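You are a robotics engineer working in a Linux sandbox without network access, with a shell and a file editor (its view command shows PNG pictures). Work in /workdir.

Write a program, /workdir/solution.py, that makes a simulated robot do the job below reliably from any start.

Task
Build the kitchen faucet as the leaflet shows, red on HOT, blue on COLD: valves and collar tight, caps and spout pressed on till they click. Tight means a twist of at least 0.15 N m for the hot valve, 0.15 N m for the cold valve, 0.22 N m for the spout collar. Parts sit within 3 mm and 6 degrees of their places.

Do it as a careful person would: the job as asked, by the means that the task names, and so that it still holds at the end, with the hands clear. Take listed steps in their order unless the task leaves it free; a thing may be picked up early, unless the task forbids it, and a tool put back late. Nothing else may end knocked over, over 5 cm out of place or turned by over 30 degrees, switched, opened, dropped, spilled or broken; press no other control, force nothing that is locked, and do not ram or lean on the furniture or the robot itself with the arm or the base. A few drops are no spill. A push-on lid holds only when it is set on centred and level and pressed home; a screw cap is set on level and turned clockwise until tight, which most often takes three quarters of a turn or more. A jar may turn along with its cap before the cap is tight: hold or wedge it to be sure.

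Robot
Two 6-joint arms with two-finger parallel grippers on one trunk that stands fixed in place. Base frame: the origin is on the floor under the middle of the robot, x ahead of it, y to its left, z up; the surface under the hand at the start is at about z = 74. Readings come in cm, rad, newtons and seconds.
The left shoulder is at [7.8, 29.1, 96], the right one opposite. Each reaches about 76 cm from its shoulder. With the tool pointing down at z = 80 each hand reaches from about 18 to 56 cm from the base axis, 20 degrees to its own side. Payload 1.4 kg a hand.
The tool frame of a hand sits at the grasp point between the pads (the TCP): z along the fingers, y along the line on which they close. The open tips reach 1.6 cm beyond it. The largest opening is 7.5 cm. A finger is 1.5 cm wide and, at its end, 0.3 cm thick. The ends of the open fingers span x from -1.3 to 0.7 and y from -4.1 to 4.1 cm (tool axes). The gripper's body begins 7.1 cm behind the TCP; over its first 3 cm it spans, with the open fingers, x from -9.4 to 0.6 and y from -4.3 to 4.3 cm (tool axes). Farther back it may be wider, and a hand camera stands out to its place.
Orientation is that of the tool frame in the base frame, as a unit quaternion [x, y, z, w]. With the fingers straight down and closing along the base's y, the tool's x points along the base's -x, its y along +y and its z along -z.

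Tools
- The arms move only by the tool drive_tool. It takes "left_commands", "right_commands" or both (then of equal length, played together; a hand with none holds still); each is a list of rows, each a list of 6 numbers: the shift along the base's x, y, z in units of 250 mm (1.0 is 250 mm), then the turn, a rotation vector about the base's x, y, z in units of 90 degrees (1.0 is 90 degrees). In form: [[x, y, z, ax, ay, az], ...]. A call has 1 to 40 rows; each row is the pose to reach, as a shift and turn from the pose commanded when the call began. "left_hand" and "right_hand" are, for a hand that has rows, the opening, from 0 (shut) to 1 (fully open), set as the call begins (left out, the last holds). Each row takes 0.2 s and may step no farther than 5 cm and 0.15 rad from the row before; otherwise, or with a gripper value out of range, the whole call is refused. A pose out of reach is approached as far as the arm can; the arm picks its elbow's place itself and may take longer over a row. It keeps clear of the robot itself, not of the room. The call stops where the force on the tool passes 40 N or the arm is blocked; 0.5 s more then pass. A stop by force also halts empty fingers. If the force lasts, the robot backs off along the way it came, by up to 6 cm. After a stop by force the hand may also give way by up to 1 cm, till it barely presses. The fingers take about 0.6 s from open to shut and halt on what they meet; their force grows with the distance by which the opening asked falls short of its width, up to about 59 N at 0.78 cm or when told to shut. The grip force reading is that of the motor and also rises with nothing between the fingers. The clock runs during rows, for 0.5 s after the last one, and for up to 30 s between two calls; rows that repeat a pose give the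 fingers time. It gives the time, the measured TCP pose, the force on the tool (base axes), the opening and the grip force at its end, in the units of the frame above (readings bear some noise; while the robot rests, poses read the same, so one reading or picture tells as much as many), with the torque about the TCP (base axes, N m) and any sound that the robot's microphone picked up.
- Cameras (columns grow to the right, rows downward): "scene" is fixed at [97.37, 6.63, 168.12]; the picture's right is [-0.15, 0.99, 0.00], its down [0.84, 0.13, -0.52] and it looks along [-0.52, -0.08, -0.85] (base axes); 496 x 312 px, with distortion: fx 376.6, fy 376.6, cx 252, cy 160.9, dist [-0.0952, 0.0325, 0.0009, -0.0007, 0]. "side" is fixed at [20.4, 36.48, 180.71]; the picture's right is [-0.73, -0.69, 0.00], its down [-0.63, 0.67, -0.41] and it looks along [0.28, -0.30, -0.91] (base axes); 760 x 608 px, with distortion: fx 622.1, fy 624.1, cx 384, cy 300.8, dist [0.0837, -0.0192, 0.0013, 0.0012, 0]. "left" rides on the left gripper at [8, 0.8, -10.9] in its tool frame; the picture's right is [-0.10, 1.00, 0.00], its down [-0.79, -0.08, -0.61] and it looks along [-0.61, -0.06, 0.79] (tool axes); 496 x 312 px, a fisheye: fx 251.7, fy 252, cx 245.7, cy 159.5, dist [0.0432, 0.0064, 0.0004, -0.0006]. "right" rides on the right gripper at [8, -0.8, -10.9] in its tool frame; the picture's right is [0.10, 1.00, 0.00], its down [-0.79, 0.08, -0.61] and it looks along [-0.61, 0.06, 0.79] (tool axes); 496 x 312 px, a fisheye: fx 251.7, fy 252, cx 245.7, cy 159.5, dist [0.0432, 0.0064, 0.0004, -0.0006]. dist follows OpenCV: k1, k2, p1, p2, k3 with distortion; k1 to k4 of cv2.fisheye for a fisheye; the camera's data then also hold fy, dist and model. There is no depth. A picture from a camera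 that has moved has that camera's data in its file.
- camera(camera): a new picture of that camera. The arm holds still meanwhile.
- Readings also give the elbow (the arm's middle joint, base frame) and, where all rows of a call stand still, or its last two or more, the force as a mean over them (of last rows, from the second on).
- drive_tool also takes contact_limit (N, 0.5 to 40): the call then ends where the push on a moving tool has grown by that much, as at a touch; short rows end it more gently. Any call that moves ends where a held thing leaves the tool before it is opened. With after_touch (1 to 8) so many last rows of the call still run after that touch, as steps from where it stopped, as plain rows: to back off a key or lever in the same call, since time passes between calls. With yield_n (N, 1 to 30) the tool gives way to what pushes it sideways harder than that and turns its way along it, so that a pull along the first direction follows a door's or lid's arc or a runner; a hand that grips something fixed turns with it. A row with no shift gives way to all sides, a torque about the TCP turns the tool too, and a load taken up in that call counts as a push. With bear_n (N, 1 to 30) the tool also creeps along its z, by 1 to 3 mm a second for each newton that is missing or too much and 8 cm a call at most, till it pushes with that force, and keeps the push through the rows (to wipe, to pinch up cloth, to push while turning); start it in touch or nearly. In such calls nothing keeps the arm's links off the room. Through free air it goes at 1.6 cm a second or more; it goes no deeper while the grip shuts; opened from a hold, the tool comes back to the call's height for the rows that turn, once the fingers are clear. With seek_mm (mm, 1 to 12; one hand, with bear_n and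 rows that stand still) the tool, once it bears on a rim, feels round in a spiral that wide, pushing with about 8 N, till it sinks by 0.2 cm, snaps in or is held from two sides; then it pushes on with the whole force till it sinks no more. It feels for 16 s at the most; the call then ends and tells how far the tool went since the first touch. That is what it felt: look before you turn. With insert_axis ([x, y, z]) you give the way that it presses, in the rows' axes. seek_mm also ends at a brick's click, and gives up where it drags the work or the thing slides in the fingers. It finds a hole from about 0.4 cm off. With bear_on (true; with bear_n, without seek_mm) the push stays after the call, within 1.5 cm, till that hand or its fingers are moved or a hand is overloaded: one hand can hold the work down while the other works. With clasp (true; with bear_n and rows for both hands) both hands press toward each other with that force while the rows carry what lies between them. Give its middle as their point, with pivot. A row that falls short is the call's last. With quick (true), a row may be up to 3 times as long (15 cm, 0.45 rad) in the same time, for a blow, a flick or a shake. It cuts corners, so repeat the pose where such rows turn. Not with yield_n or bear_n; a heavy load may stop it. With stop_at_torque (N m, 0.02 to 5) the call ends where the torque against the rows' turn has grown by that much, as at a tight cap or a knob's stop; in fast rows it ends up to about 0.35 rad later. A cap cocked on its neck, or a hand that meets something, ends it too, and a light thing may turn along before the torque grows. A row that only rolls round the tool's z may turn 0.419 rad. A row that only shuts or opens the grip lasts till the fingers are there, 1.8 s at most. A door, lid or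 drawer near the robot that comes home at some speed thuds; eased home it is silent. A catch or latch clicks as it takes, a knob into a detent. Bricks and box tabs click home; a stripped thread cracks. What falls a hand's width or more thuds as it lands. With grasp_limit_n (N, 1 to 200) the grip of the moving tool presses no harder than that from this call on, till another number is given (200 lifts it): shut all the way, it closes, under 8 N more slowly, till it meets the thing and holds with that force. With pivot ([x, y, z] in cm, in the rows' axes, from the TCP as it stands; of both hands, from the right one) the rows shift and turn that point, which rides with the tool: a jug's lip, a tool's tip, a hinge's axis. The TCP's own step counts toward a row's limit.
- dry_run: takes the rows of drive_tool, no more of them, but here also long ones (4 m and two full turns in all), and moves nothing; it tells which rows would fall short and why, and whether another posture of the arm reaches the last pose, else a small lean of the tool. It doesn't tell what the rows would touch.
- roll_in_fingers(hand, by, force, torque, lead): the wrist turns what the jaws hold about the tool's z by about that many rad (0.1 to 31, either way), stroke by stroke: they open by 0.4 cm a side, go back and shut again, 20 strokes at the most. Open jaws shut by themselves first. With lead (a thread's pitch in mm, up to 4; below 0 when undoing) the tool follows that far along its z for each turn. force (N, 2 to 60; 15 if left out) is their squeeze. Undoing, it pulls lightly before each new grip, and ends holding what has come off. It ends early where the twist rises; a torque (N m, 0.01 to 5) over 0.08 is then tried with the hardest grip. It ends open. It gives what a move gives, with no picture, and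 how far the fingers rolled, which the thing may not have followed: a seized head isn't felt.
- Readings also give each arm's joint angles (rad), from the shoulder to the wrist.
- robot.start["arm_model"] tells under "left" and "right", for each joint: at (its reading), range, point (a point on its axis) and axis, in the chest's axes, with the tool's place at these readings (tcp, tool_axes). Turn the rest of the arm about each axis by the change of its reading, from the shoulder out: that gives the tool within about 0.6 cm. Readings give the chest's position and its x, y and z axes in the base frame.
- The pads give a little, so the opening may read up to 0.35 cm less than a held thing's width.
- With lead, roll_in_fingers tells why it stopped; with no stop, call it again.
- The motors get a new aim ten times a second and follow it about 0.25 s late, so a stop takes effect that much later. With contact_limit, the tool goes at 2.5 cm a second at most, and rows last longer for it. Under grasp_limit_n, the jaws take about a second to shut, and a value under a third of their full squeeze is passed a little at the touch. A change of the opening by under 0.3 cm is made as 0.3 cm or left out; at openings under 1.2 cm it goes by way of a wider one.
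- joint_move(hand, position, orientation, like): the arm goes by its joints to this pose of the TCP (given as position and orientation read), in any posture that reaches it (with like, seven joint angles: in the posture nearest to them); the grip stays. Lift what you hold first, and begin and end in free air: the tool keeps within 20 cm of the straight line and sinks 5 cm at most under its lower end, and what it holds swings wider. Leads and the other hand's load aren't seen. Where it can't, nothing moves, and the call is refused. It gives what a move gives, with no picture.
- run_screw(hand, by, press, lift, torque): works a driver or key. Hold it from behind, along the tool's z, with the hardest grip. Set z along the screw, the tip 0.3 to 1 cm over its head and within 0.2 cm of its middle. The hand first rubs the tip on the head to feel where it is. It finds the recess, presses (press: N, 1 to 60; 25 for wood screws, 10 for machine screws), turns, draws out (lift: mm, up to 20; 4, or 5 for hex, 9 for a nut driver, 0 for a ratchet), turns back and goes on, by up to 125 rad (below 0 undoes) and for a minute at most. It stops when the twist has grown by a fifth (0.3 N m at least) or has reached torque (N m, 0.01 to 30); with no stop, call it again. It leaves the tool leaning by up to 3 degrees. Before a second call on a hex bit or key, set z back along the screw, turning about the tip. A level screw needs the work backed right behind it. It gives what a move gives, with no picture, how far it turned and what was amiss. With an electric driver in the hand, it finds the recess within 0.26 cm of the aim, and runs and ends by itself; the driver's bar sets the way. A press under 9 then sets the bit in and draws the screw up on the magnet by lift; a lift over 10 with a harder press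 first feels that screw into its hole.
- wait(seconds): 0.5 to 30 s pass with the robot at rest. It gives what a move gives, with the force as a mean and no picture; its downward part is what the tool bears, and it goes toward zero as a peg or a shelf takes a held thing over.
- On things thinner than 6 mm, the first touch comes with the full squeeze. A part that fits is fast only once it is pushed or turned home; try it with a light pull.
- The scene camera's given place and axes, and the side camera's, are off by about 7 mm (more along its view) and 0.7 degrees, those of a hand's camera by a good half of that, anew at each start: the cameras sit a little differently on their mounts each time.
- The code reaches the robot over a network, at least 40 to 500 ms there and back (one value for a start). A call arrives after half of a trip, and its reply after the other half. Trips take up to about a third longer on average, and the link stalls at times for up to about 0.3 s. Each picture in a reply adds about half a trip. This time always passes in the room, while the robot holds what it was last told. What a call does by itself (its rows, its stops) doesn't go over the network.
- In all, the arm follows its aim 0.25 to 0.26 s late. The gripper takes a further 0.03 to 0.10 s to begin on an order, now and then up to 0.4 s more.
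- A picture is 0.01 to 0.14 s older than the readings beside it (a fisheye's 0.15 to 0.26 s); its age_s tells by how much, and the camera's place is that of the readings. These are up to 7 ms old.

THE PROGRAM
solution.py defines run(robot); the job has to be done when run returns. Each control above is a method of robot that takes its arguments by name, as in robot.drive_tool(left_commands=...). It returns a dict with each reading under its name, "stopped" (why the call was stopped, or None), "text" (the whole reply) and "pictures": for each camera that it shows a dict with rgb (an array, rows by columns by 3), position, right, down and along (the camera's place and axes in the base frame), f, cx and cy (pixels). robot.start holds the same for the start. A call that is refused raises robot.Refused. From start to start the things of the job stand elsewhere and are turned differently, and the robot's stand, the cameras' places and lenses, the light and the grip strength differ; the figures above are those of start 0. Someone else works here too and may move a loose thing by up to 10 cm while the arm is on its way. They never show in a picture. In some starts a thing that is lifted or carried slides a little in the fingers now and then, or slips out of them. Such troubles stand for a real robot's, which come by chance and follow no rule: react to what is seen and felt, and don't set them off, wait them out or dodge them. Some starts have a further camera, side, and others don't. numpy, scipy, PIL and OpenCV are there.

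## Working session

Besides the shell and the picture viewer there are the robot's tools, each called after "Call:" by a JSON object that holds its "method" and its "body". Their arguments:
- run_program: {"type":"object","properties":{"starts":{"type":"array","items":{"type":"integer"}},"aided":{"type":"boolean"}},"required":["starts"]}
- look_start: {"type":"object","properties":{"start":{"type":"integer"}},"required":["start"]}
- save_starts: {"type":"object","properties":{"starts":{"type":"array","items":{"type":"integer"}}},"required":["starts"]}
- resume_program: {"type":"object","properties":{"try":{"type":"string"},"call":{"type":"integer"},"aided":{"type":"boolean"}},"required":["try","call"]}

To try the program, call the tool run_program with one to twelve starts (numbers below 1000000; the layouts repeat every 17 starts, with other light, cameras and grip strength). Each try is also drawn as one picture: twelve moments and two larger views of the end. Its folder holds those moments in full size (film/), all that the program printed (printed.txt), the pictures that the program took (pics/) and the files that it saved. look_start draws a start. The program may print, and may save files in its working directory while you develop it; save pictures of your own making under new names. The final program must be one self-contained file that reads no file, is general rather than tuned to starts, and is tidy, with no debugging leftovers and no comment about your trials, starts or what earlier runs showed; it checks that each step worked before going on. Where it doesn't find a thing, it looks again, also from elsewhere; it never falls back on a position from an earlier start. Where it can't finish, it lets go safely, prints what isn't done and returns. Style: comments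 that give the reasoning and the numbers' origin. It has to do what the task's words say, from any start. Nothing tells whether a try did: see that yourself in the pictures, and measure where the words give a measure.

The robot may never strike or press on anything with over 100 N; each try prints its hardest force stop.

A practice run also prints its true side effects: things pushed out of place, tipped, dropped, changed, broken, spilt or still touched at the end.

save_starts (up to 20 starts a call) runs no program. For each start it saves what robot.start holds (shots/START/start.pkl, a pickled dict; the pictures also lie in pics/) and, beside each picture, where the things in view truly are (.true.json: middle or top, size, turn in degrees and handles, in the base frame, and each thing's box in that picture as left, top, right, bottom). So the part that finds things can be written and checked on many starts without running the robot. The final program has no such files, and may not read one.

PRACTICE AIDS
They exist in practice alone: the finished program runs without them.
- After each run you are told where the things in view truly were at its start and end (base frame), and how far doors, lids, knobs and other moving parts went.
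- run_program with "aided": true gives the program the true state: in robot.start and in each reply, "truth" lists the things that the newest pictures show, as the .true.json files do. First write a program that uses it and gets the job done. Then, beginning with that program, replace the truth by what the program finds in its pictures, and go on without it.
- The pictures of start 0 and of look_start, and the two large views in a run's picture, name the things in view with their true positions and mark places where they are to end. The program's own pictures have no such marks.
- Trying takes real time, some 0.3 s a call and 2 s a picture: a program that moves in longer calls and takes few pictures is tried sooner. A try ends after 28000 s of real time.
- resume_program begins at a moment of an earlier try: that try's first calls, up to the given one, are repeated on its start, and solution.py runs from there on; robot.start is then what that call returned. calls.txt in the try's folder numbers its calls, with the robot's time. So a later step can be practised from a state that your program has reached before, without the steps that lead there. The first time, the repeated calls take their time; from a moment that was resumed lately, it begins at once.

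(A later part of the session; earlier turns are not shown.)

```bash
cd /workdir && wc -l src/*.py && cat src/60_scene.py
```

```text
   170 src/10_geo.py
   160 src/20_arm.py
   185 src/30_plan.py
   104 src/40_see.py
   385 src/45_fit.py
    83 src/50_faucet.py
   112 src/55_parts.py
   279 src/60_scene.py
   263 src/65_grips.py
   249 src/70_crew.py
   163 src/75_hands.py
   322 src/80_fit_in.py
   201 src/85_job.py
  2676 total


# ------------------------------------------------------------------ the scene

# The faucet is screwed to the table, so the table's edges, the walls at its left and back and
# the counter at its right, with the groceries on that, are measured from it.
TABLE_TOP = block(shift(7.0), 34.5, 48.5, 70.0, TABLE)
SURROUNDINGS = [block(shift(y=69.5), 80, 20, 0, 200), block(shift(63.0), 20, 80, 0, 200),
                block(shift(y=-69.5), 80, 20, 0, 92), block(shift(y=-77.0), 80, 20, 0, 112)]
FAUCET_STEPS = [block(np.eye(4), 5, 15, TABLE, BLOCK_TOP), DECK]
FAUCET_PIPES = [drum(pipe.pose, pipe.corners[1, 0], DECK_TOP, pipe.corners[:, 1].max()) for pipe in PIPES]
FAUCET_BRACKETS = block(np.eye(4), 1.3, 17.6, TABLE, 75.0)
BOARD_TOP = 75.0
SOCKET = shift(6.4, -3.0)
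SPOUT_BOARD = [block(np.eye(4), 10, 7.5, TABLE, BOARD_TOP), drum(SOCKET, 1.5, BOARD_TOP, 77.2),
               block(shift(-5.8, 4.3), 2.3, 1.5, BOARD_TOP, 75.6)]
VALVE_BOARD = [block(np.eye(4), 4, 7, TABLE, BOARD_TOP)] + [drum(shift(y=y), 0.3, BOARD_TOP, 76.4) for y in (-3.5, 3.5)]
# The leaflet is an A3 sheet that leans back from its lower edge.
LEAFLET_LEAN = math.radians(27)
LEAFLET = Solid(shift(z=TABLE) @ spin(Y, LEAFLET_LEAN) @ shift(4.0, 0, 14.85), (4.0, 21.0, 14.85))
UNDER_LEAFLET = block(shift(15.0), 15, 21, 0, 1)
LEAFLET_PATTERN = np.concatenate(
    [patch(0, 20.5, TABLE + up, TOP, -0.25, at=(up * math.tan(LEAFLET_LEAN) + 0.3, 0)) for up in (0.5, 2.0, 4.0, 8.0)]
    + [patch(0.75, 20.5, TABLE, TOP, 0.7, at=(-1.25, 0))]
    + [patch(0.5, 0.75, TABLE + 0.5, TOP, 0.15, at=(0.5, y)) for y in (-22.25, 22.25)])
HALF_TURN = np.radians(np.arange(-90, 90, 3))


def over(solids, places, margin=0.0):
    """Which places (x, y) lie over or under one of the solids, or within margin of that."""
    points = np.concatenate([places[..., :2], 0 * places[..., :1]], -1)
    result = np.zeros(places.shape[:-1], bool)
    for solid in solids:
        result |= Solid(solid.pose, (*solid.half[:2], 1000), solid.is_round).gap(points) < margin
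    return result


def board_pattern(board):
    half_x, half_y = board[0].half[:2]
    return np.r_[patch(half_x - 0.25, half_y - 0.25, BOARD_TOP, WOOD, 1.0),
                 patch(half_x + 1.5, half_y + 1.5, BOARD_TOP, WOOD, -0.8, hole=(half_x + 0.4, half_y + 0.4))]


def facing_side(picture, pose, radius, heights):
    """Pixels of the side that a round thing at this pose turns to the camera, a row for each height."""
    facing = heading(carry(inverse(pose), place_of(picture.pose))) + np.linspace(-0.9, 0.9, 21)
    side = np.stack(np.broadcast_arrays(radius * np.cos(facing), radius * np.sin(facing), np.c_[heights]), -1)
    return picture.project(carry(pose, side))


def band_colour(valve):
    """How red (above 0) or blue (below 0) the pictures of its fits show a valve's band."""
    shares = [sample(fit.picture.materials, facing_side(fit.picture, fit.pose, 0.97, [2.85, 3.05, 3.25])).reshape(-1, PALE + 1)
              for fit in valve.fits]
    better_half = np.sort(shares, 1)[:, 32:].mean((0, 1))
    return better_half[RED] - better_half[BLUE]


def evidence(part):
    """What speaks for a fitted part against the same part end over end: the edges that were
    found, less half of those that are usual. A collar also has to be rough at its knurled foot,
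    and is less likely to have landed on its head."""
    total = sum(fit.count * (fit.support - part.shape.usual / 2) for fit in part.fits)
    for fit in part.fits if part.shape is COLLAR else []:
        light = np.log(sample(fit.picture.smooth, facing_side(fit.picture, fit.pose, 1.65, np.arange(0.3, 4.55, 0.1))).mean(-1) + 20)
        rough = np.abs(light[2:] - light[:-2]) + 0.005
        total += 12 * (math.log(rough[:16].mean() / rough[-16:].mean()) - (part.pose[2, 2] < -0.8))
    return total


class Scene:
    """Where the faucet, the boards, the leaflet and the parts are."""

    def __init__(self, faucet_pose):
        self.faucet, self.hot_is_left = Thing(FAUCET, faucet_pose), True
        self.spout_board = self.valve_board = self.leaflet = None
        self.loose, self.built = [], []
        self.lost = []       # parts that have gone from where they were last known to be
        self.phantoms = []   # parts that a closer look didn't bear out

    def find_hot_side(self, pictures):
        """A band round its middle marks each seat: red the HOT one, blue the COLD. It shows in slanting views."""
        redness = {1: [], -1: []}
        for picture, side in itertools.product(pictures, redness):
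            seat = self.faucet.pose @ shift(y=side * SEAT_Y, z=BAND_HEIGHT)
            pixels = facing_side(picture, seat, 1.6, [-0.15, 0.0, 0.15])
            if unit(place_of(picture.pose) - place_of(seat))[2] < 0.92 and sample(picture.free, pixels).min() > 0.5:
                red, _, blue = np.log(sample(picture.smooth, pixels) + 4).mean((0, 1))
                redness[side].append(red - blue)
        if not all(redness.values()):
            raise Setback("the HOT and COLD marks weren't seen")
        self.hot_is_left = np.median(redness[1]) > np.median(redness[-1])

    def front(self):
        """The faucet's frame, turned so that HOT is toward y and the spout toward -x."""
        return self.faucet.pose @ spin(Z, 0.0 if self.hot_is_left else math.pi)

    def whole(self):
        """The faucet with the parts that are built in."""
        parts = [Thing(part.shape, inverse(self.faucet.pose) @ part.pose) for part in self.built]
        return Thing(Shape(FAUCET.pieces + parts, FAUCET.middle, FAUCET.size), self.faucet.pose)

    def missing(self):
        """The kinds of the parts that are neither built in nor known to be somewhere."""
        return list((Counter(PARTS) - Counter(part.shape for part in self.loose + self.built)).elements())

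    def doubt(self, part):
        """Give up a loose part that a closer look doesn't bear out; it has been moved, or was never there."""
        self.loose.remove(part)
        self.lost.append(part)
        # A poor find, or one on the faucet's chrome, mustn't be taken for the part again and again.
        if 0 < part.rating < 0.8 or np.any(self.ground(carry(part.pose, part.shape.body)) > TABLE):
            self.phantoms.append(part)

    def rested(self, part):
        """The part tilted into its nearest rest, unless it leans on something."""
        axis = part.pose[:3, 2]
        lean = min((math.acos(rest[2, 2]) - math.acos(np.clip(axis[2], -1, 1)) for rest in part.shape.rests), key=abs)
        if abs(lean) < 0.15 and part.shape is not SPOUT and np.ptp(self.ground(carry(part.pose, part.shape.body))) == 0:
            part.pose = frame(part.middle, lean * unit(np.cross(UP, axis))) @ shift(*-part.middle) @ part.pose
        return part

    def on_faucet(self, solids):
        return placed(self.faucet.pose, solids)

    def fixtures(self):
        return (self.on_faucet(FAUCET_STEPS + FAUCET_PIPES + [FAUCET_BRACKETS] + SURROUNDINGS) + placed(self.leaflet, [LEAFLET])
                + placed(self.spout_board, SPOUT_BOARD) + placed(self.valve_board, VALVE_BOARD))

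    def hiding(self):
        """The larger things that a part may be hidden behind."""
        return (self.on_faucet(FAUCET_STEPS + FAUCET_PIPES) + placed(self.leaflet, [LEAFLET])
                + placed(self.spout_board, SPOUT_BOARD[1:2]) + [PLATFORM] + self.built)

    def trust(self, eye, points):
        """Hidden points tell nothing; those seen against anything but the table or a board, little."""
        ground = eye + (points - eye) * ((eye[2] - TABLE) / (eye[2] - points[:, 2:]))
        calm = over(self.on_faucet([TABLE_TOP]), ground, -0.5) & ~hidden(eye, ground, self.hiding())
        trust = np.ones(len(points))
        trust[~calm] = 0.15 * ~hidden(eye, points[~calm], self.hiding())
        return trust

    def ground(self, places):
        """The height of what a part would rest on at these places."""
        height = np.full(places.shape[:-1], TABLE)
        for solid in (placed(self.spout_board, SPOUT_BOARD[:1]) + placed(self.valve_board, VALVE_BOARD[:1])
                      + self.on_faucet(FAUCET_STEPS)):
            height[over([solid], places)] = solid.pose[2, 3] + solid.half[2]
        return height

    def to_edge(self, places):
        """How far places are from the table's front edge, the only one that a part can fall over."""
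        return carry(inverse(self.faucet.pose), places)[..., 0] + TABLE_TOP.half[0] - TABLE_TOP.pose[0, 3]

    def hazard(self, places):
        """What speaks against carrying a part along these places. A part that falls bounces and
        rolls off by about half its fall, which can take it over the edge or into a nook."""
        stray = 2.0 + 0.45 * np.maximum(places[1:, 2] - TABLE, 0)
        steps = np.linalg.norm(np.diff(places, axis=0), axis=1) + 0.5
        return np.average(np.exp(-self.to_edge(places[1:]) / stray) + 0.02 * stray, weights=steps) + 0.001 * steps.sum()

    def table_span(self):
        return carry(self.faucet.pose, [(-29, -50, 0), (32, 50, 0)])[:, :2]

    def find_boards(self, pictures, least):
        """Find the boards anew where their patterns score at least that; in full view they score about 0.85.
        Returns the overview of the table, and which of its places the leaflet may be at."""
        steps = self.on_faucet(FAUCET_STEPS)
        view = Overview(pictures, *self.table_span(), trust=lambda eye, points: ~hidden(eye, points, steps))
        free = over(self.on_faucet([TABLE_TOP]), view.grid, -3) & ~over(steps, view.grid, 3)
        self.spout_board = view.best(board_pattern(SPOUT_BOARD), HALF_TURN, free, least, self.spout_board)
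        free &= ~over(placed(self.spout_board, SPOUT_BOARD), view.grid, 3)
        self.valve_board = view.best(board_pattern(VALVE_BOARD), HALF_TURN, free, least, self.valve_board)
        return view, free & over(self.on_faucet([block(shift(26.0), 20, 50, 0, 1)]), view.grid)

    def find_fixtures(self, pictures):
        view, free = self.find_boards(pictures, 0.5)
        self.leaflet = view.best(LEAFLET_PATTERN, HALF_TURN / 2, free, 0.6, self.leaflet)

    def guesses(self, pictures, kinds, span, most):
        """Parts at rest in the places whose colours suit each kind best."""
        view = Overview(pictures, *span, ground=self.ground, trust=self.trust)
        table = self.on_faucet([TABLE_TOP])
        anywhere = over(table, view.grid, 0.5) & ~over(self.on_faucet(FAUCET_PIPES), view.grid, 0.5)
        anywhere &= np.min([np.linalg.norm(view.grid - arm_base(side)[:2], axis=-1) for side in SIDES.values()], axis=0) < 72
        # The faucet's metal and the table's edges suit many a pattern.
        anywhere = anywhere * np.where(over(self.on_faucet([DECK, FAUCET_BRACKETS]), view.grid, 1.0) | ~over(table, view.grid, -1.0), 0.5, 1.0)
        guesses = []
        for kind in dict.fromkeys(kinds):
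            # The leaflet's edge looks like chrome, but no part's middle comes that close to it.
            odds = anywhere * ~over(placed(self.leaflet, [UNDER_LEAFLET]), view.grid, 0.4 * np.ptp(kind.body[:, 1]))
            for rest, pattern in kind.patterns:
                yaws = kind.yaws(rest)
                scores = np.array([view.match(pattern, yaw) for yaw in yaws]) * odds
                best = scores.max(0)
                peaks = np.argwhere((best == ndimage.maximum_filter(best, 17)) & (best > 0.08))
                for i, j in sorted(peaks.tolist(), key=lambda peak: -best[tuple(peak)])[:most]:
                    place = shift(*view.grid[i, j], view.ground[i, j]) @ spin(Z, yaws[scores[:, i, j].argmax()])
                    guesses.append(Thing(kind, place @ rest))
        if SPOUT in kinds and self.spout_board is not None:     # its chrome hardly shows, but its socket is known
            guesses += [Thing(SPOUT, self.spout_board @ spin(Z, yaw) @ raised(SOCKET, BOARD_TOP)) for yaw in (0, math.pi)]
        return guesses

    def strays(self, pictures, kinds):
        """Coloured parts that lie on the faucet or lean against it in any way. Seen from all round,
        only the room that they fill has their colours in every picture. Random poses are strewn
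        over that room, and shaken till they fill it best."""
        whole, dice, strays = self.whole(), np.random.default_rng(0), []
        rim = carry(spin(Z, np.arange(12) * math.pi / 6), [(1.0, 0, 1.0), (1.0, 0, -3.0)]).reshape(-1, 3)      # with the mirror image
        known = [carry(pipe.pose, rim * (pipe.half + 0.15)) for pipe in self.on_faucet(FAUCET_PIPES)]
        known += [carry(part.pose, part.shape.points) for part in self.built + self.loose]
        low, high = carry(self.faucet.pose, [(-12, -22, TABLE), (12, 22, TABLE + 13)])
        view = Overview([picture.without(known) for picture in pictures], low[:2], high[:2], doubt=0.7, trust=lambda eye, points: (
            ~hidden(eye, points, [whole]) * (np.linalg.norm(points - eye, axis=1) / 30) ** 3))      # near or far, all count alike
        room = np.stack(np.meshgrid(*map(np.arange, low, high, [CELL] * 3), indexing="ij"), -1)
        shares, filled = np.stack([view.layer(height) for height in room[0, 0, :, 2]], 2), whole.contains(room)

        def cells(poses, points):
            return tuple(np.clip(np.round((carry(poses, points) - low) / CELL).astype(int), 0, np.array(filled.shape) - 1).T)

        for kind in [kind for kind in dict.fromkeys(kinds) if kind in COLOURS]:
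            hull = shares[..., COLOURS[kind]].sum(-1) ** 4 * ~filled + 1e-9
            worth = hull - 2 * filled
            inner = dice.choice(kind.points, 120) - kind.middle
            outer = inner + 0.9 * unit(dice.normal(size=inner.shape))
            outer = outer[np.linalg.norm(outer[:, None] + kind.middle - kind.points, axis=-1).min(1) > 0.6]
            poses = frame(dice.choice(room.reshape(-1, 3), 8000, p=hull.ravel() / hull.sum()), dice.normal(0, 2, (8000, 3)))
            scores = np.full(len(poses), -np.inf)
            for count, step in zip(np.geomspace(len(poses), 500, 50).astype(int), np.geomspace(0.6, 0.15, 50)):
                kept = np.argsort(-scores)[:count]
                tried = poses[kept] @ frame(dice.normal(0, step / 1.5, (count, 3)), dice.normal(0, step / kind.size, (count, 3)))
                new = worth[cells(tried, inner)].mean(0) - 0.7 * hull[cells(tried, outer)].mean(0)
                poses, scores = np.where((new > scores[kept])[:, None, None], tried, poses[kept]), np.maximum(new, scores[kept])
            ends = carry(poses, [(0, 0, -kind.size), (0, 0, kind.size)])
            for _ in range(16):      # the edges will tell which of the best is right
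                if scores.max() > 0.04:
                    stray = Thing(kind, poses[scores.argmax()] @ shift(*-kind.middle))
                    strays.append(stray.located(pictures, spread_of(0.4, 0.2), self.hiding()))
                    scores[np.linalg.norm(ends - ends[scores.argmax()], axis=-1).max(1) < 0.5 * kind.size] = 0
        return strays

    def examined(self, guess, pictures):
        """The guess as the three pictures that show it best make it out, with a rating of about
        1 if it is right and under 0.6 if it is wrong."""
        kind, hiding = guess.shape, self.hiding()
        points = carry(guess.pose, kind.body[::len(kind.body) // 40])
        shares = [(sample(p.free, p.project(points)) * ~hidden(place_of(p.pose), points, hiding)).mean() for p in pictures]
        worth = np.square(shares) / [distance(place_of(p.pose), guess.middle) for p in pictures]
        pictures = [pictures[k] for k in np.argsort(worth)[::-1][:3] if worth[k] > 0.4 * max(worth)]
        shifts, turns = (0.6, 0.6, 0.15), (0.03, 0.03, 0.15)
        ends = [end.located(pictures, spread_of(shifts, turns), hiding) for end in [guess, guess.flipped()][:1 + kind.reversible]
                if pictures and end.fit(pictures[0], shifts, turns, hiding).support > 0.45 * kind.usual]
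        if not ends:
            return guess
        part = max(ends, key=evidence)
        if self.ground(points).max() > TABLE and part.support > 0.3 * kind.usual:      # it may lean on something
            leaning = part.located(pictures, spread_of(0.4, 0.2), hiding)
            part = leaning if leaning.support > 1.05 * part.support else part
        part.rating = part.support / kind.usual * min(2.5 * max(shares), 1.0)      # a few edges are easily matched
        if kind in (HOT_VALVE, COLD_VALVE) and part.fits:
            part.rating *= ramp(band_colour(part) * (1 if kind is HOT_VALVE else -1), -0.05, 0.08)
        part.rating *= 0.8 ** sum(other.shape is kind and distance(other.middle, part.middle) < 2.5 for other in self.phantoms)
        return self.rested(part)

    def find_parts(self, pictures, span, least=0.55, strays=()):
        """Add the best rated parts of the missing kinds to the loose ones, no two in one place."""
        parts = [self.examined(guess, pictures) for guess in self.guesses(pictures, self.missing(), span, 6) + list(strays)]
        for part in sorted(parts, key=lambda part: -part.rating):
            if part.rating > least and part.shape in self.missing() and not any(overlap(part, other) for other in self.built):
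                rivals = [other for other in self.loose if overlap(part, other)]
                if all(other.shape is not part.shape and other.rating < part.rating for other in rivals):
                    self.loose = [other for other in self.loose if other not in rivals] + [part]
        self.lost = [part for part in self.lost if part.shape in self.missing()]


def overlap(one, two):
    """Whether two parts would fill the same room."""
    return any(b.contains(carry(a.pose, a.shape.body[::7])).mean() > 0.08 for a, b in ((one, two), (two, one))) \
        or distance(one.middle, two.middle) < 1.2
```

```bash
cd /workdir && cat src/80_fit_in.py
```

```text
# ------------------------------------------------------------------ the leaflet's steps

class Step:
    """One step of the leaflet. The heights are those of the part's foot: where it first can meet
    what it goes onto, below which it is surely on, where it is let go, and where it ends. side
    is 1 for HOT, -1 for COLD. A part that clicks takes a push (N); one that screws, a twist (N m)."""

    def __init__(self, kind, side, entry, inside, release, seated, push=0.0, twist=0.0):
        self.kind, self.side, self.push, self.twist = kind, side, push, twist
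        self.entry, self.inside, self.release, self.seated = entry, inside, release, seated
        self.rests_at = release if twist else seated      # once it is let go
        self.name = {1: "hot ", 0: "", -1: "cold "}[side] + kind.name.split()[-1]
        # The handles have to stand square and the spout to face the front; the others may have any turn.
        self.period = kind.period if kind in (HANDLE, SPOUT) else 0.0


STEPS = (
    # The fingers can't open inside of the seat, so the washer falls its last 6 mm.
    [Step(WASHER, side, SEAT_TOP, 79.85, 79.4, 78.8) for side in (1, -1)]
    # A valve goes over the washer's stem, and its thread then draws it in by 5 mm.
    + [Step(kind, side, 81.6, 80.6, 80.0, 79.5, twist=0.15) for kind, side in ((HOT_VALVE, 1), (COLD_VALVE, -1))]
    + [Step(SHROUD, side, 81.9, 79.1, DECK_TOP, DECK_TOP) for side in (1, -1)]
    + [Step(HANDLE, side, 86.2, 84.1, 83.6, 83.6) for side in (1, -1)]
    + [Step(kind, side, 86.2, 85.75, 85.25, 85.25, push=16) for kind, side in ((HOT_CAP, 1), (COLD_CAP, -1))]
    # The finger in the seal doesn't pass over the post, so the seal is let go at its top.
    + [Step(SEAL, 0, POST_TOP + 0.2, 81.0, 80.8, DECK_TOP), Step(COLLAR, 0, POST_TOP, 79.9, 79.4, 78.9, twist=0.22),
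       Step(SPOUT, 0, 83.7, 82.4, 81.5, 81.5, push=27)])


def next_try(misses):
    """Where to try a part next, off the measured middle of its place: the likeliest spot that no miss rules out."""
    spots = np.array([(x, y, 0) for x in np.arange(-10, 11) for y in np.arange(-10, 11)]) * 0.05
    odds = np.exp(-0.5 * (spots ** 2).sum(1) / 0.17 ** 2)
    for miss in misses:
        odds *= 1 - 0.9 * np.exp(-0.5 * ((spots - miss) ** 2).sum(1) / 0.1 ** 2)
    return spots[odds.argmax()]


class Fitter(Hands):
    """Puts held parts into their places, and screws them tight."""

    def goal(self, step, height):
        return self.scene.front() @ shift(0, step.side * SEAT_Y, height)

    def approach_height(self, step):
        """From this height of its foot on, a part is well clear of what stands in its place."""
        tops = [solid.pose[2, 3] + solid.half[2] for solid in solids_of(self.scene.built)
                if over([solid], place_of(self.goal(step, 0))[None])[0]]
        return max(tops + [step.entry]) + 2.3

    def over_goal(self, arm, step, height):
        """The tool pose that has the held part in line with its place, its foot at this height."""
        return turned_like(self.goal(step, height), arm.holding().pose, step.period) @ arm.grip.offer @ inverse(arm.held.pose)

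    def sideways(self, arm, step):
        """How far the held part's foot is off the axis of its place."""
        return (place_of(arm.holding().pose @ inverse(arm.grip.offer)) - place_of(self.goal(step, 0))) * [1, 1, 0]

    # -------------------------------------------------------------- measuring at the faucet

    def anchored(self, picture, step, others, whole=None):
        """The picture with its place taken from the faucet in it, which is surer than the arm's readings."""
        fit = Fit(whole or self.scene.whole(), picture, shift(*place_of(self.goal(step, step.entry))), spread_of(0.25, 0.01), others)
        if fit.support > 0.3 and fit.count > 40:
            picture.put(self.scene.faucet.pose @ inverse(fit.pose) @ picture.pose, 0.03)
        return picture

    def post_watcher(self, arm, step, unlike=()):
        """Bring the other hand to where it sees the place of the arm's part from the side, if it can.

        A part swings about the line on which the fingers close, so it shows best along that."""
        watcher, put = self.other(arm), self.over_goal(arm, step, step.release)
        points = carry(self.goal(step, step.entry), [(x, y, z) for x in (-0.7, 0.7) for y in (-0.7, 0.7) for z in (0.1, 1.2)])
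        azimuth = wrap(heading(put[:, 1]) - heading(points[0] - arm_base(watcher.side)), math.pi)
        hands = [arm.pose, put, raised(backed(put, HANDLING[step.kind].clear_way(inverse(arm.held.pose))), 0.6)]
        pose, cost = self.viewpoint_for(watcher, points, 1.0, 21.0, azimuth, unlike,
                                        hiding=[Fingers(arm.width, self.over_goal(arm, step, step.entry + 0.6))],
                                        solids=[solid for hand in hands for solid in arm_solids(arm, hand)])
        if cost < 12:
            with contextlib.suppress(Setback):
                self.go(watcher, pose, opening=FULL_OPENING)

    def measure(self, arm, step, may_have_slid=False, twice=False):
        """See where the held part is: from its own hand and from the other, which may take two views."""
        pictures = [self.look(arm), self.look(self.other(arm))]
        if twice:
            self.post_watcher(arm, step, pictures[1:])
            pictures.append(self.look(self.other(arm)))
        held, fingers = arm.holding(), Fingers(arm.width, arm.pose)
        pictures = [self.anchored(picture, step, [held, fingers]) for picture in pictures]
        # The fingers fix it along their y; across that it may have slid or swung.
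        pivot, others = arm.pose @ shift(*PAD), [self.scene.whole(), fingers]
        seen = held.located(pictures, spread_of((0.2, 0.15, 0.2), (0.012, 0.025, 0.02)), others, pivot)
        if may_have_slid:
            swing = 0.2 if step.kind.size > 1.4 else 0.04      # a cap is too small to show its lean
            for slide in [(0, 0, 0), (0, 0, 0.9), (0.8, 0, 0.4), (-0.8, 0, 0.4), (0, 0, -0.9)]:
                slid = Thing(step.kind, arm.pose @ shift(*slide) @ arm.held.pose).located(
                    pictures, spread_of((0.5, 0.15, 0.5), (0.03, swing, 0.1)), others, pivot)
                seen = slid if slid.support > 1.12 * seen.support else seen
                if seen.support > 0.6 * step.kind.usual:
                    break
        if seen.support < 0.35 * step.kind.usual:
            raise Setback(f"the {step.kind.name} can't be made out in the hand")
        if step.kind is SPOUT:      # its own hand only sees the arc, which says little about the foot
            seen = Thing(SPIGOT, seen.pose).located(pictures[1:], spread_of(0.4, 0.02), others)
        arm.held = Thing(step.kind, inverse(arm.pose) @ seen.pose)
        return distance(place_of(seen.pose), place_of(held.pose)) + 3 * angle_between(seen.pose, turned_like(held.pose, seen.pose, step.period))

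    # -------------------------------------------------------------- putting in

    def line_up(self, arm, step, twice):
        """Bring the held part to just over its place, measuring till that changes nothing much."""
        self.measure(arm, step, may_have_slid=True, twice=twice)
        for _ in range(3):
            self.insist(arm.drive([self.over_goal(arm, step, height) for height in (arm.holding().pose[2, 3], step.entry + 0.6)], step=0.8))
            if self.measure(arm, step, twice=twice) < 0.25:
                break

    def insert(self, arm, step, put):
        """Lower the held part into its place, and press it home if it has to click."""
        self.go(arm, raised(put, self.approach_height(step) - step.release))
        self.post_watcher(arm, step)
        misses = []
        while len(misses) < 12:
            if len(misses) % 3 == 0:
                self.line_up(arm, step, twice=bool(misses) or step.kind is SPOUT)
            aim, clicks, entered = next_try(misses), self.rig.clicks, []
            arm.settle(shift(*aim) @ self.over_goal(arm, step, step.entry + 0.6))

            def steer():     # once it has entered, the part is guided by what it goes onto
                if arm.holding().pose[2, 3] < step.entry - 0.1:
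                    return np.zeros(3)
                entered.append(self.sideways(arm, step))
                return aim - entered[-1]

            def clicked():
                return self.rig.clicks > clicks

            depth = arm.holding().pose[2, 3] - step.release + 0.7 * (step.kind is not WASHER)
            if step.kind is WASHER:
                depth = min(depth, lowest_tip(arm.side, arm.width, arm.pose) - SEAT_TOP - 0.3)
            freely = self.sink(arm, depth, 4.0, steer, clicked)
            if step.push and not clicked() and arm.holding().pose[2, 3] < step.inside + 0.1 + 0.04 * len(misses):
                self.press(arm, step.push)
            beside = step.push and np.linalg.norm(self.sideways(arm, step)) > 0.25      # the push has made it slide off
            if clicked() or arm.holding().pose[2, 3] < (step.entry - 0.2 if freely else step.inside) and not beside:
                return
            misses.append(entered[-1] if entered else aim)
            self.relax(arm)
            self.insist(arm.nudge((step.entry + 0.7 - arm.holding().pose[2, 3]) * UP, step=0.5))
        self.insist(arm.nudge((self.approach_height(step) - step.entry) * UP, step=1.0))
        raise Setback(f"the {step.name} doesn't go in")

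    def slip_on(self, arm):
        """Draw the seal's pinched side out over the post's edge, till its free side bears on the post."""
        outward = unit(arm.pose[:3, 1] * [1, 1, 0]) * np.sign(arm.grip.place[1, 3])
        self.relax(arm)
        arm.settle(shift(*(0.55 * outward + 0.1 * UP)) @ arm.pose, 0.1)

    def hangs_on_post(self, step, part):
        return step.kind is SEAL and part.shape is SEAL and distance(part.middle, place_of(self.goal(step, 79.6))) < 1.5

    def ease_down(self, step, seal):
        """Free a seal that hangs cocked on its post: one fingertip wipes its high side off the
        top, then both push it down, astride the post. Returns the arm that has done it."""
        high, opening = -unit(seal.pose[:3, 2] * [1, 1, 0]), 2.4
        azimuths, tilts = np.meshgrid(np.radians(np.arange(-180, 180, 10)), np.arange(0, 0.8, 0.08))
        tools = self.goal(step, POST_TOP + 0.25) @ pointing(azimuths.ravel(), tilts.ravel()) @ shift(-0.55, 0, -TIP)
        costs = np.array([strain(arm, raised(tools, 1.0), opening, self.solids(arm, other_parked=True))
                          + strain(arm, np.array([raised(tools, -1.5), raised(tools, 4.0)]), opening, []).sum(0)
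                          + 3 * tilts.ravel() ** 2 - 6 * (tools[:, :3, 1] @ high) ** 2 for arm in self.arms])
        which, k = np.unravel_index(costs.argmin(), costs.shape)
        arm, astride = self.arms[which], tools[k]
        # The wiping finger starts over the ring's hole, which lies the farther out the steeper it hangs.
        top = (carry(seal.pose, SEAL.middle) - place_of(self.goal(step, 0))) @ high + 1.385 * seal.pose[2, 2]
        start = astride @ shift(y=min(top - 2.7, -1.5) * np.sign(astride[:3, 1] @ high))
        self.park(self.other(arm))
        self.go(arm, raised(start, 3.0), opening=opening)
        self.approach(arm, start)
        if not self.approach(arm, astride):      # the ring gives no farther, so the finger steps over it
            self.insist(arm.drive([shift(*-0.2 * high) @ arm.pose, raised(arm.pose, 1.2), raised(astride, 1.2)], step=0.6))
            arm.settle(raised(astride, 0.9))
        self.sink(arm, arm.pose[2, 3] - astride[2, 3] + 1.8, 8.0, lambda: (place_of(astride) - place_of(arm.pose)) * [1, 1, 0])
        self.insist(arm.drive([arm.pose, raised(astride, 1.0), raised(astride, 4.0)], step=1.0))
        arm.hold_still(1, opening=FULL_OPENING)
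        return arm

    def perches(self, step, pose):
        """Where a part may be that has been let go over its place, turned like pose, or in any way if that is None."""
        if step.kind is SEAL:      # it may hang on the post's edge, leaning any way, a little or steeply
            return [self.goal(step, 80.0) @ spin(Z, yaw) @ shift(out) @ spin(Y, lean) @ shift(*-SEAL.middle)
                    for out, lean, count in ((0.1, 0.45, 6), (0.7, 0.95, 12)) for yaw in np.arange(count) * 2 * math.pi / count]
        if pose is not None:
            return [pose, raised(pose, step.entry - pose[2, 3])]
        return [self.goal(step, height) @ spin(Z, yaw) for height in (step.release, step.entry) for yaw in step.kind.yaws(np.eye(4))[::2]]

    def check(self, arm, step, pose=None):
        """Look at the place of this step, over which the arm has just let go of a part at this pose,
        if one is given. Returns the part as it is seen, and whether it sits in its place."""
        goal = Thing(step.kind, self.goal(step, step.rests_at))
        goal.pose = turned_like(goal.pose, goal.pose if pose is None else pose, step.period)
        in_place, guesses = Thing(WASHER_STEM if step.kind is WASHER else step.kind, goal.pose), self.perches(step, pose)
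        for close in (False, True)[pose is None:]:
            if close:
                self.unseen = solids_of([goal] + [Thing(step.kind, guess) for guess in guesses])
                pictures, others = self.try_looks(arm, [(goal.middle, 0.5, 17 + step.kind.size, {"azimuth": a}) for a in (-0.6, 0.6)]), []
                self.unseen = []
            else:
                pictures, others = [self.look(arm), self.look(self.other(arm))], [Fingers(arm.width, arm.pose)]
            pictures = [self.anchored(picture, step, others + [goal]) for picture in pictures]
            others = others + [self.scene.whole()]
            seated = in_place.located(pictures, spread_of(0.1, 0.03), others)
            astray = max((Thing(step.kind, guess).located(pictures, spread_of(0.4, 0.15), others) for guess in guesses),
                         key=lambda part: part.support)
            seen = astray if astray.support > 1.2 * seated.support else seated
            seen.rating = seen.support / step.kind.usual
            # The task allows 3 mm and 6 degrees.
            askew = angle_between(seen.pose, turned_like(goal.pose, seen.pose, step.period))
            off = distance(place_of(seen.pose), place_of(goal.pose)) if step.kind is SPOUT else distance(seen.middle, goal.middle)
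            if seen.rating > 0.5 and off < 0.35 and askew < (0.09 if step.kind is HANDLE else 0.2):
                return seen, True
        return seen, False

    def square_up(self, step, spout):
        """Swivel the spout till its outlet faces the front within 1.3 degrees, which is 2.5 mm there."""
        goal, grip = self.goal(step, step.seated), on_arc(0.8, 0)
        planner = self.planner(spout)
        whole = planner.scene.whole()
        ways = [(cost + 2 * (tilt - 0.15) ** 2, arm, tool) for arm in self.arms
                for tilt, cost, tool in zip(TILTS, *planner.reaches(arm, grip, goal, np.abs(TILTS - 0.4) < 0.5))]
        cost, arm, tool = min(ways, key=lambda way: way[0])
        held, aim = inverse(goal) @ tool, 0.0
        for tried in range(5):
            # From above, the line of its arc shows against the faucet's edges.
            pictures = []
            for _ in range(2):
                pictures += self.try_looks(arm, [(carry(goal, (-4, 0, 6)), 0.1, 27.0, {"unlike": pictures})])
            seen = Thing(SPOUT, spout.pose).located([self.anchored(picture, step, [], whole) for picture in pictures],
                                                    spread_of(0.15, (0.01, 0.01, 0.05)), [whole], goal @ shift(z=15))
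            askew = heading((inverse(goal) @ seen.pose)[:, 0])
            spout.pose = goal @ spin(Z, askew)
            if abs(askew) < 0.022 or tried == 4 or cost > 10 or seen.support < 0.5 * SPOUT.usual:
                return
            aim -= 0.7 * askew * (tried > 0)      # what is left after a turn is the arm's own error
            self.go(arm, backed(spout.pose @ held, 5.0), opening=grip.opening)
            if self.approach(arm, spout.pose @ held):
                arm.hold_still(1, opening=0.0)
                arm.settle(goal @ spin(Z, aim) @ held)
            self.let_go(arm, grip.opening, 5.0)

    # -------------------------------------------------------------- screwing

    def strokes(self, centre, opening):
        """The arm, the tool's tilt, and the first azimuth and the sweep of the longest stroke that is clear."""
        best = (-np.inf,)
        azimuths, tilts = np.radians(np.arange(-180, 181, 10)), np.arange(0.1, 0.95, 0.08)
        for arm in self.arms:
            tools = centre @ pointing(azimuths[None], tilts[:, None] + 0 * azimuths) @ shift(*-PAD)
            costs = (strain(arm, tools, opening, self.solids(arm, other_parked=True))
                     + strain(arm, raised(tools, -0.4), opening, []) + strain(arm, raised(tools, 7), opening, []))
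            for (k, tilt), sixths in itertools.product(enumerate(tilts), (1, 2, 3)):
                worst = np.lib.stride_tricks.sliding_window_view(costs[k], 6 * sixths + 1).max(1)
                worth = 0.6 * sixths - worst.min() - 3 * (tilt - 0.26) ** 2
                if worth > best[0]:
                    best = worth, arm, tilt, azimuths[worst.argmin() + 6 * sixths], sixths * math.pi / 3
        if best[0] < -10:
            raise Setback("there is no room for the hand to turn")
        return best[1:]

    def screw(self, step, part):
        """Turn the part clockwise, stroke by stroke, till it takes well over the twist that is asked."""
        height, width = (81.8, 2.9) if step.kind is not COLLAR else (82.4, 3.3)
        centre, opening = self.goal(step, height), width + 1.5
        arm, tilt, first, sweep = self.strokes(centre, opening)

        def tools(start, end, press=0.0):
            azimuths = np.linspace(start, end, 2 + int(abs(end - start) / 0.11))[1:]
            return raised(centre, -press) @ pointing(azimuths, tilt) @ shift(*-PAD)

        def azimuth():
            return first + wrap(heading((inverse(centre) @ arm.pose)[:, 1]) - math.pi / 2 - first + sweep / 2) - sweep / 2

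        self.park(self.other(arm))
        start = tools(first, first)[-1]
        self.go(arm, raised(start, 7.0), opening=opening)
        turned, idle, tight = 0.0, [], False
        there = self.approach(arm, start)
        while there and not tight and turned < 5 * 2 * math.pi:        # three turns are usual
            arm.hold_still(1, opening=0.0)
            there = width - 0.7 < arm.width < width + 0.4
            for _ in range(12 * there):
                # The thread only takes under a light push, which the soft joints give for 3.5 mm.
                if arm.drive(tools(azimuth(), first - sweep, 0.35), stop_at_torque=0.35):
                    idle.append(arm.reading("ft_torque")[2])
                    break
                tight = self.holds_twist(arm, centre, np.median(idle or [0.1]) + step.twist + 0.2)
                if tight or azimuth() < first - sweep + 0.05:
                    break
            turned += first - azimuth()
            part.pose = self.goal(step, step.seated if tight else step.release) @ spin(Z, azimuth() + math.pi / 2)
            self.relax(arm)
            arm.hold_still(1, opening=opening)
            if there and not tight:
                self.insist(arm.drive(tools(azimuth(), first), turn=0.14))
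                arm.settle(start, 0.12)
        self.insist(arm.nudge(7.0 * UP))
        if not tight:
            raise Setback(f"the {step.name} doesn't get tight")

    def holds_twist(self, arm, centre, twist):
        """Turn on by small steps; tells whether the twist then rises to this and stays."""
        twists = []
        for _ in range(8):
            self.insist(arm.drive(centre @ spin(Z, -0.04) @ inverse(centre) @ arm.to_true(arm.aim), rest=3))
            twists.append(arm.reading("ft_torque")[2])
            if len(twists) > 1 and min(twists[-2:]) > twist:
                return True
            if len(twists) > 2 and twists[-1] < twists[-3] + 0.1 and twists[-1] < twist:
                break
        return False
```

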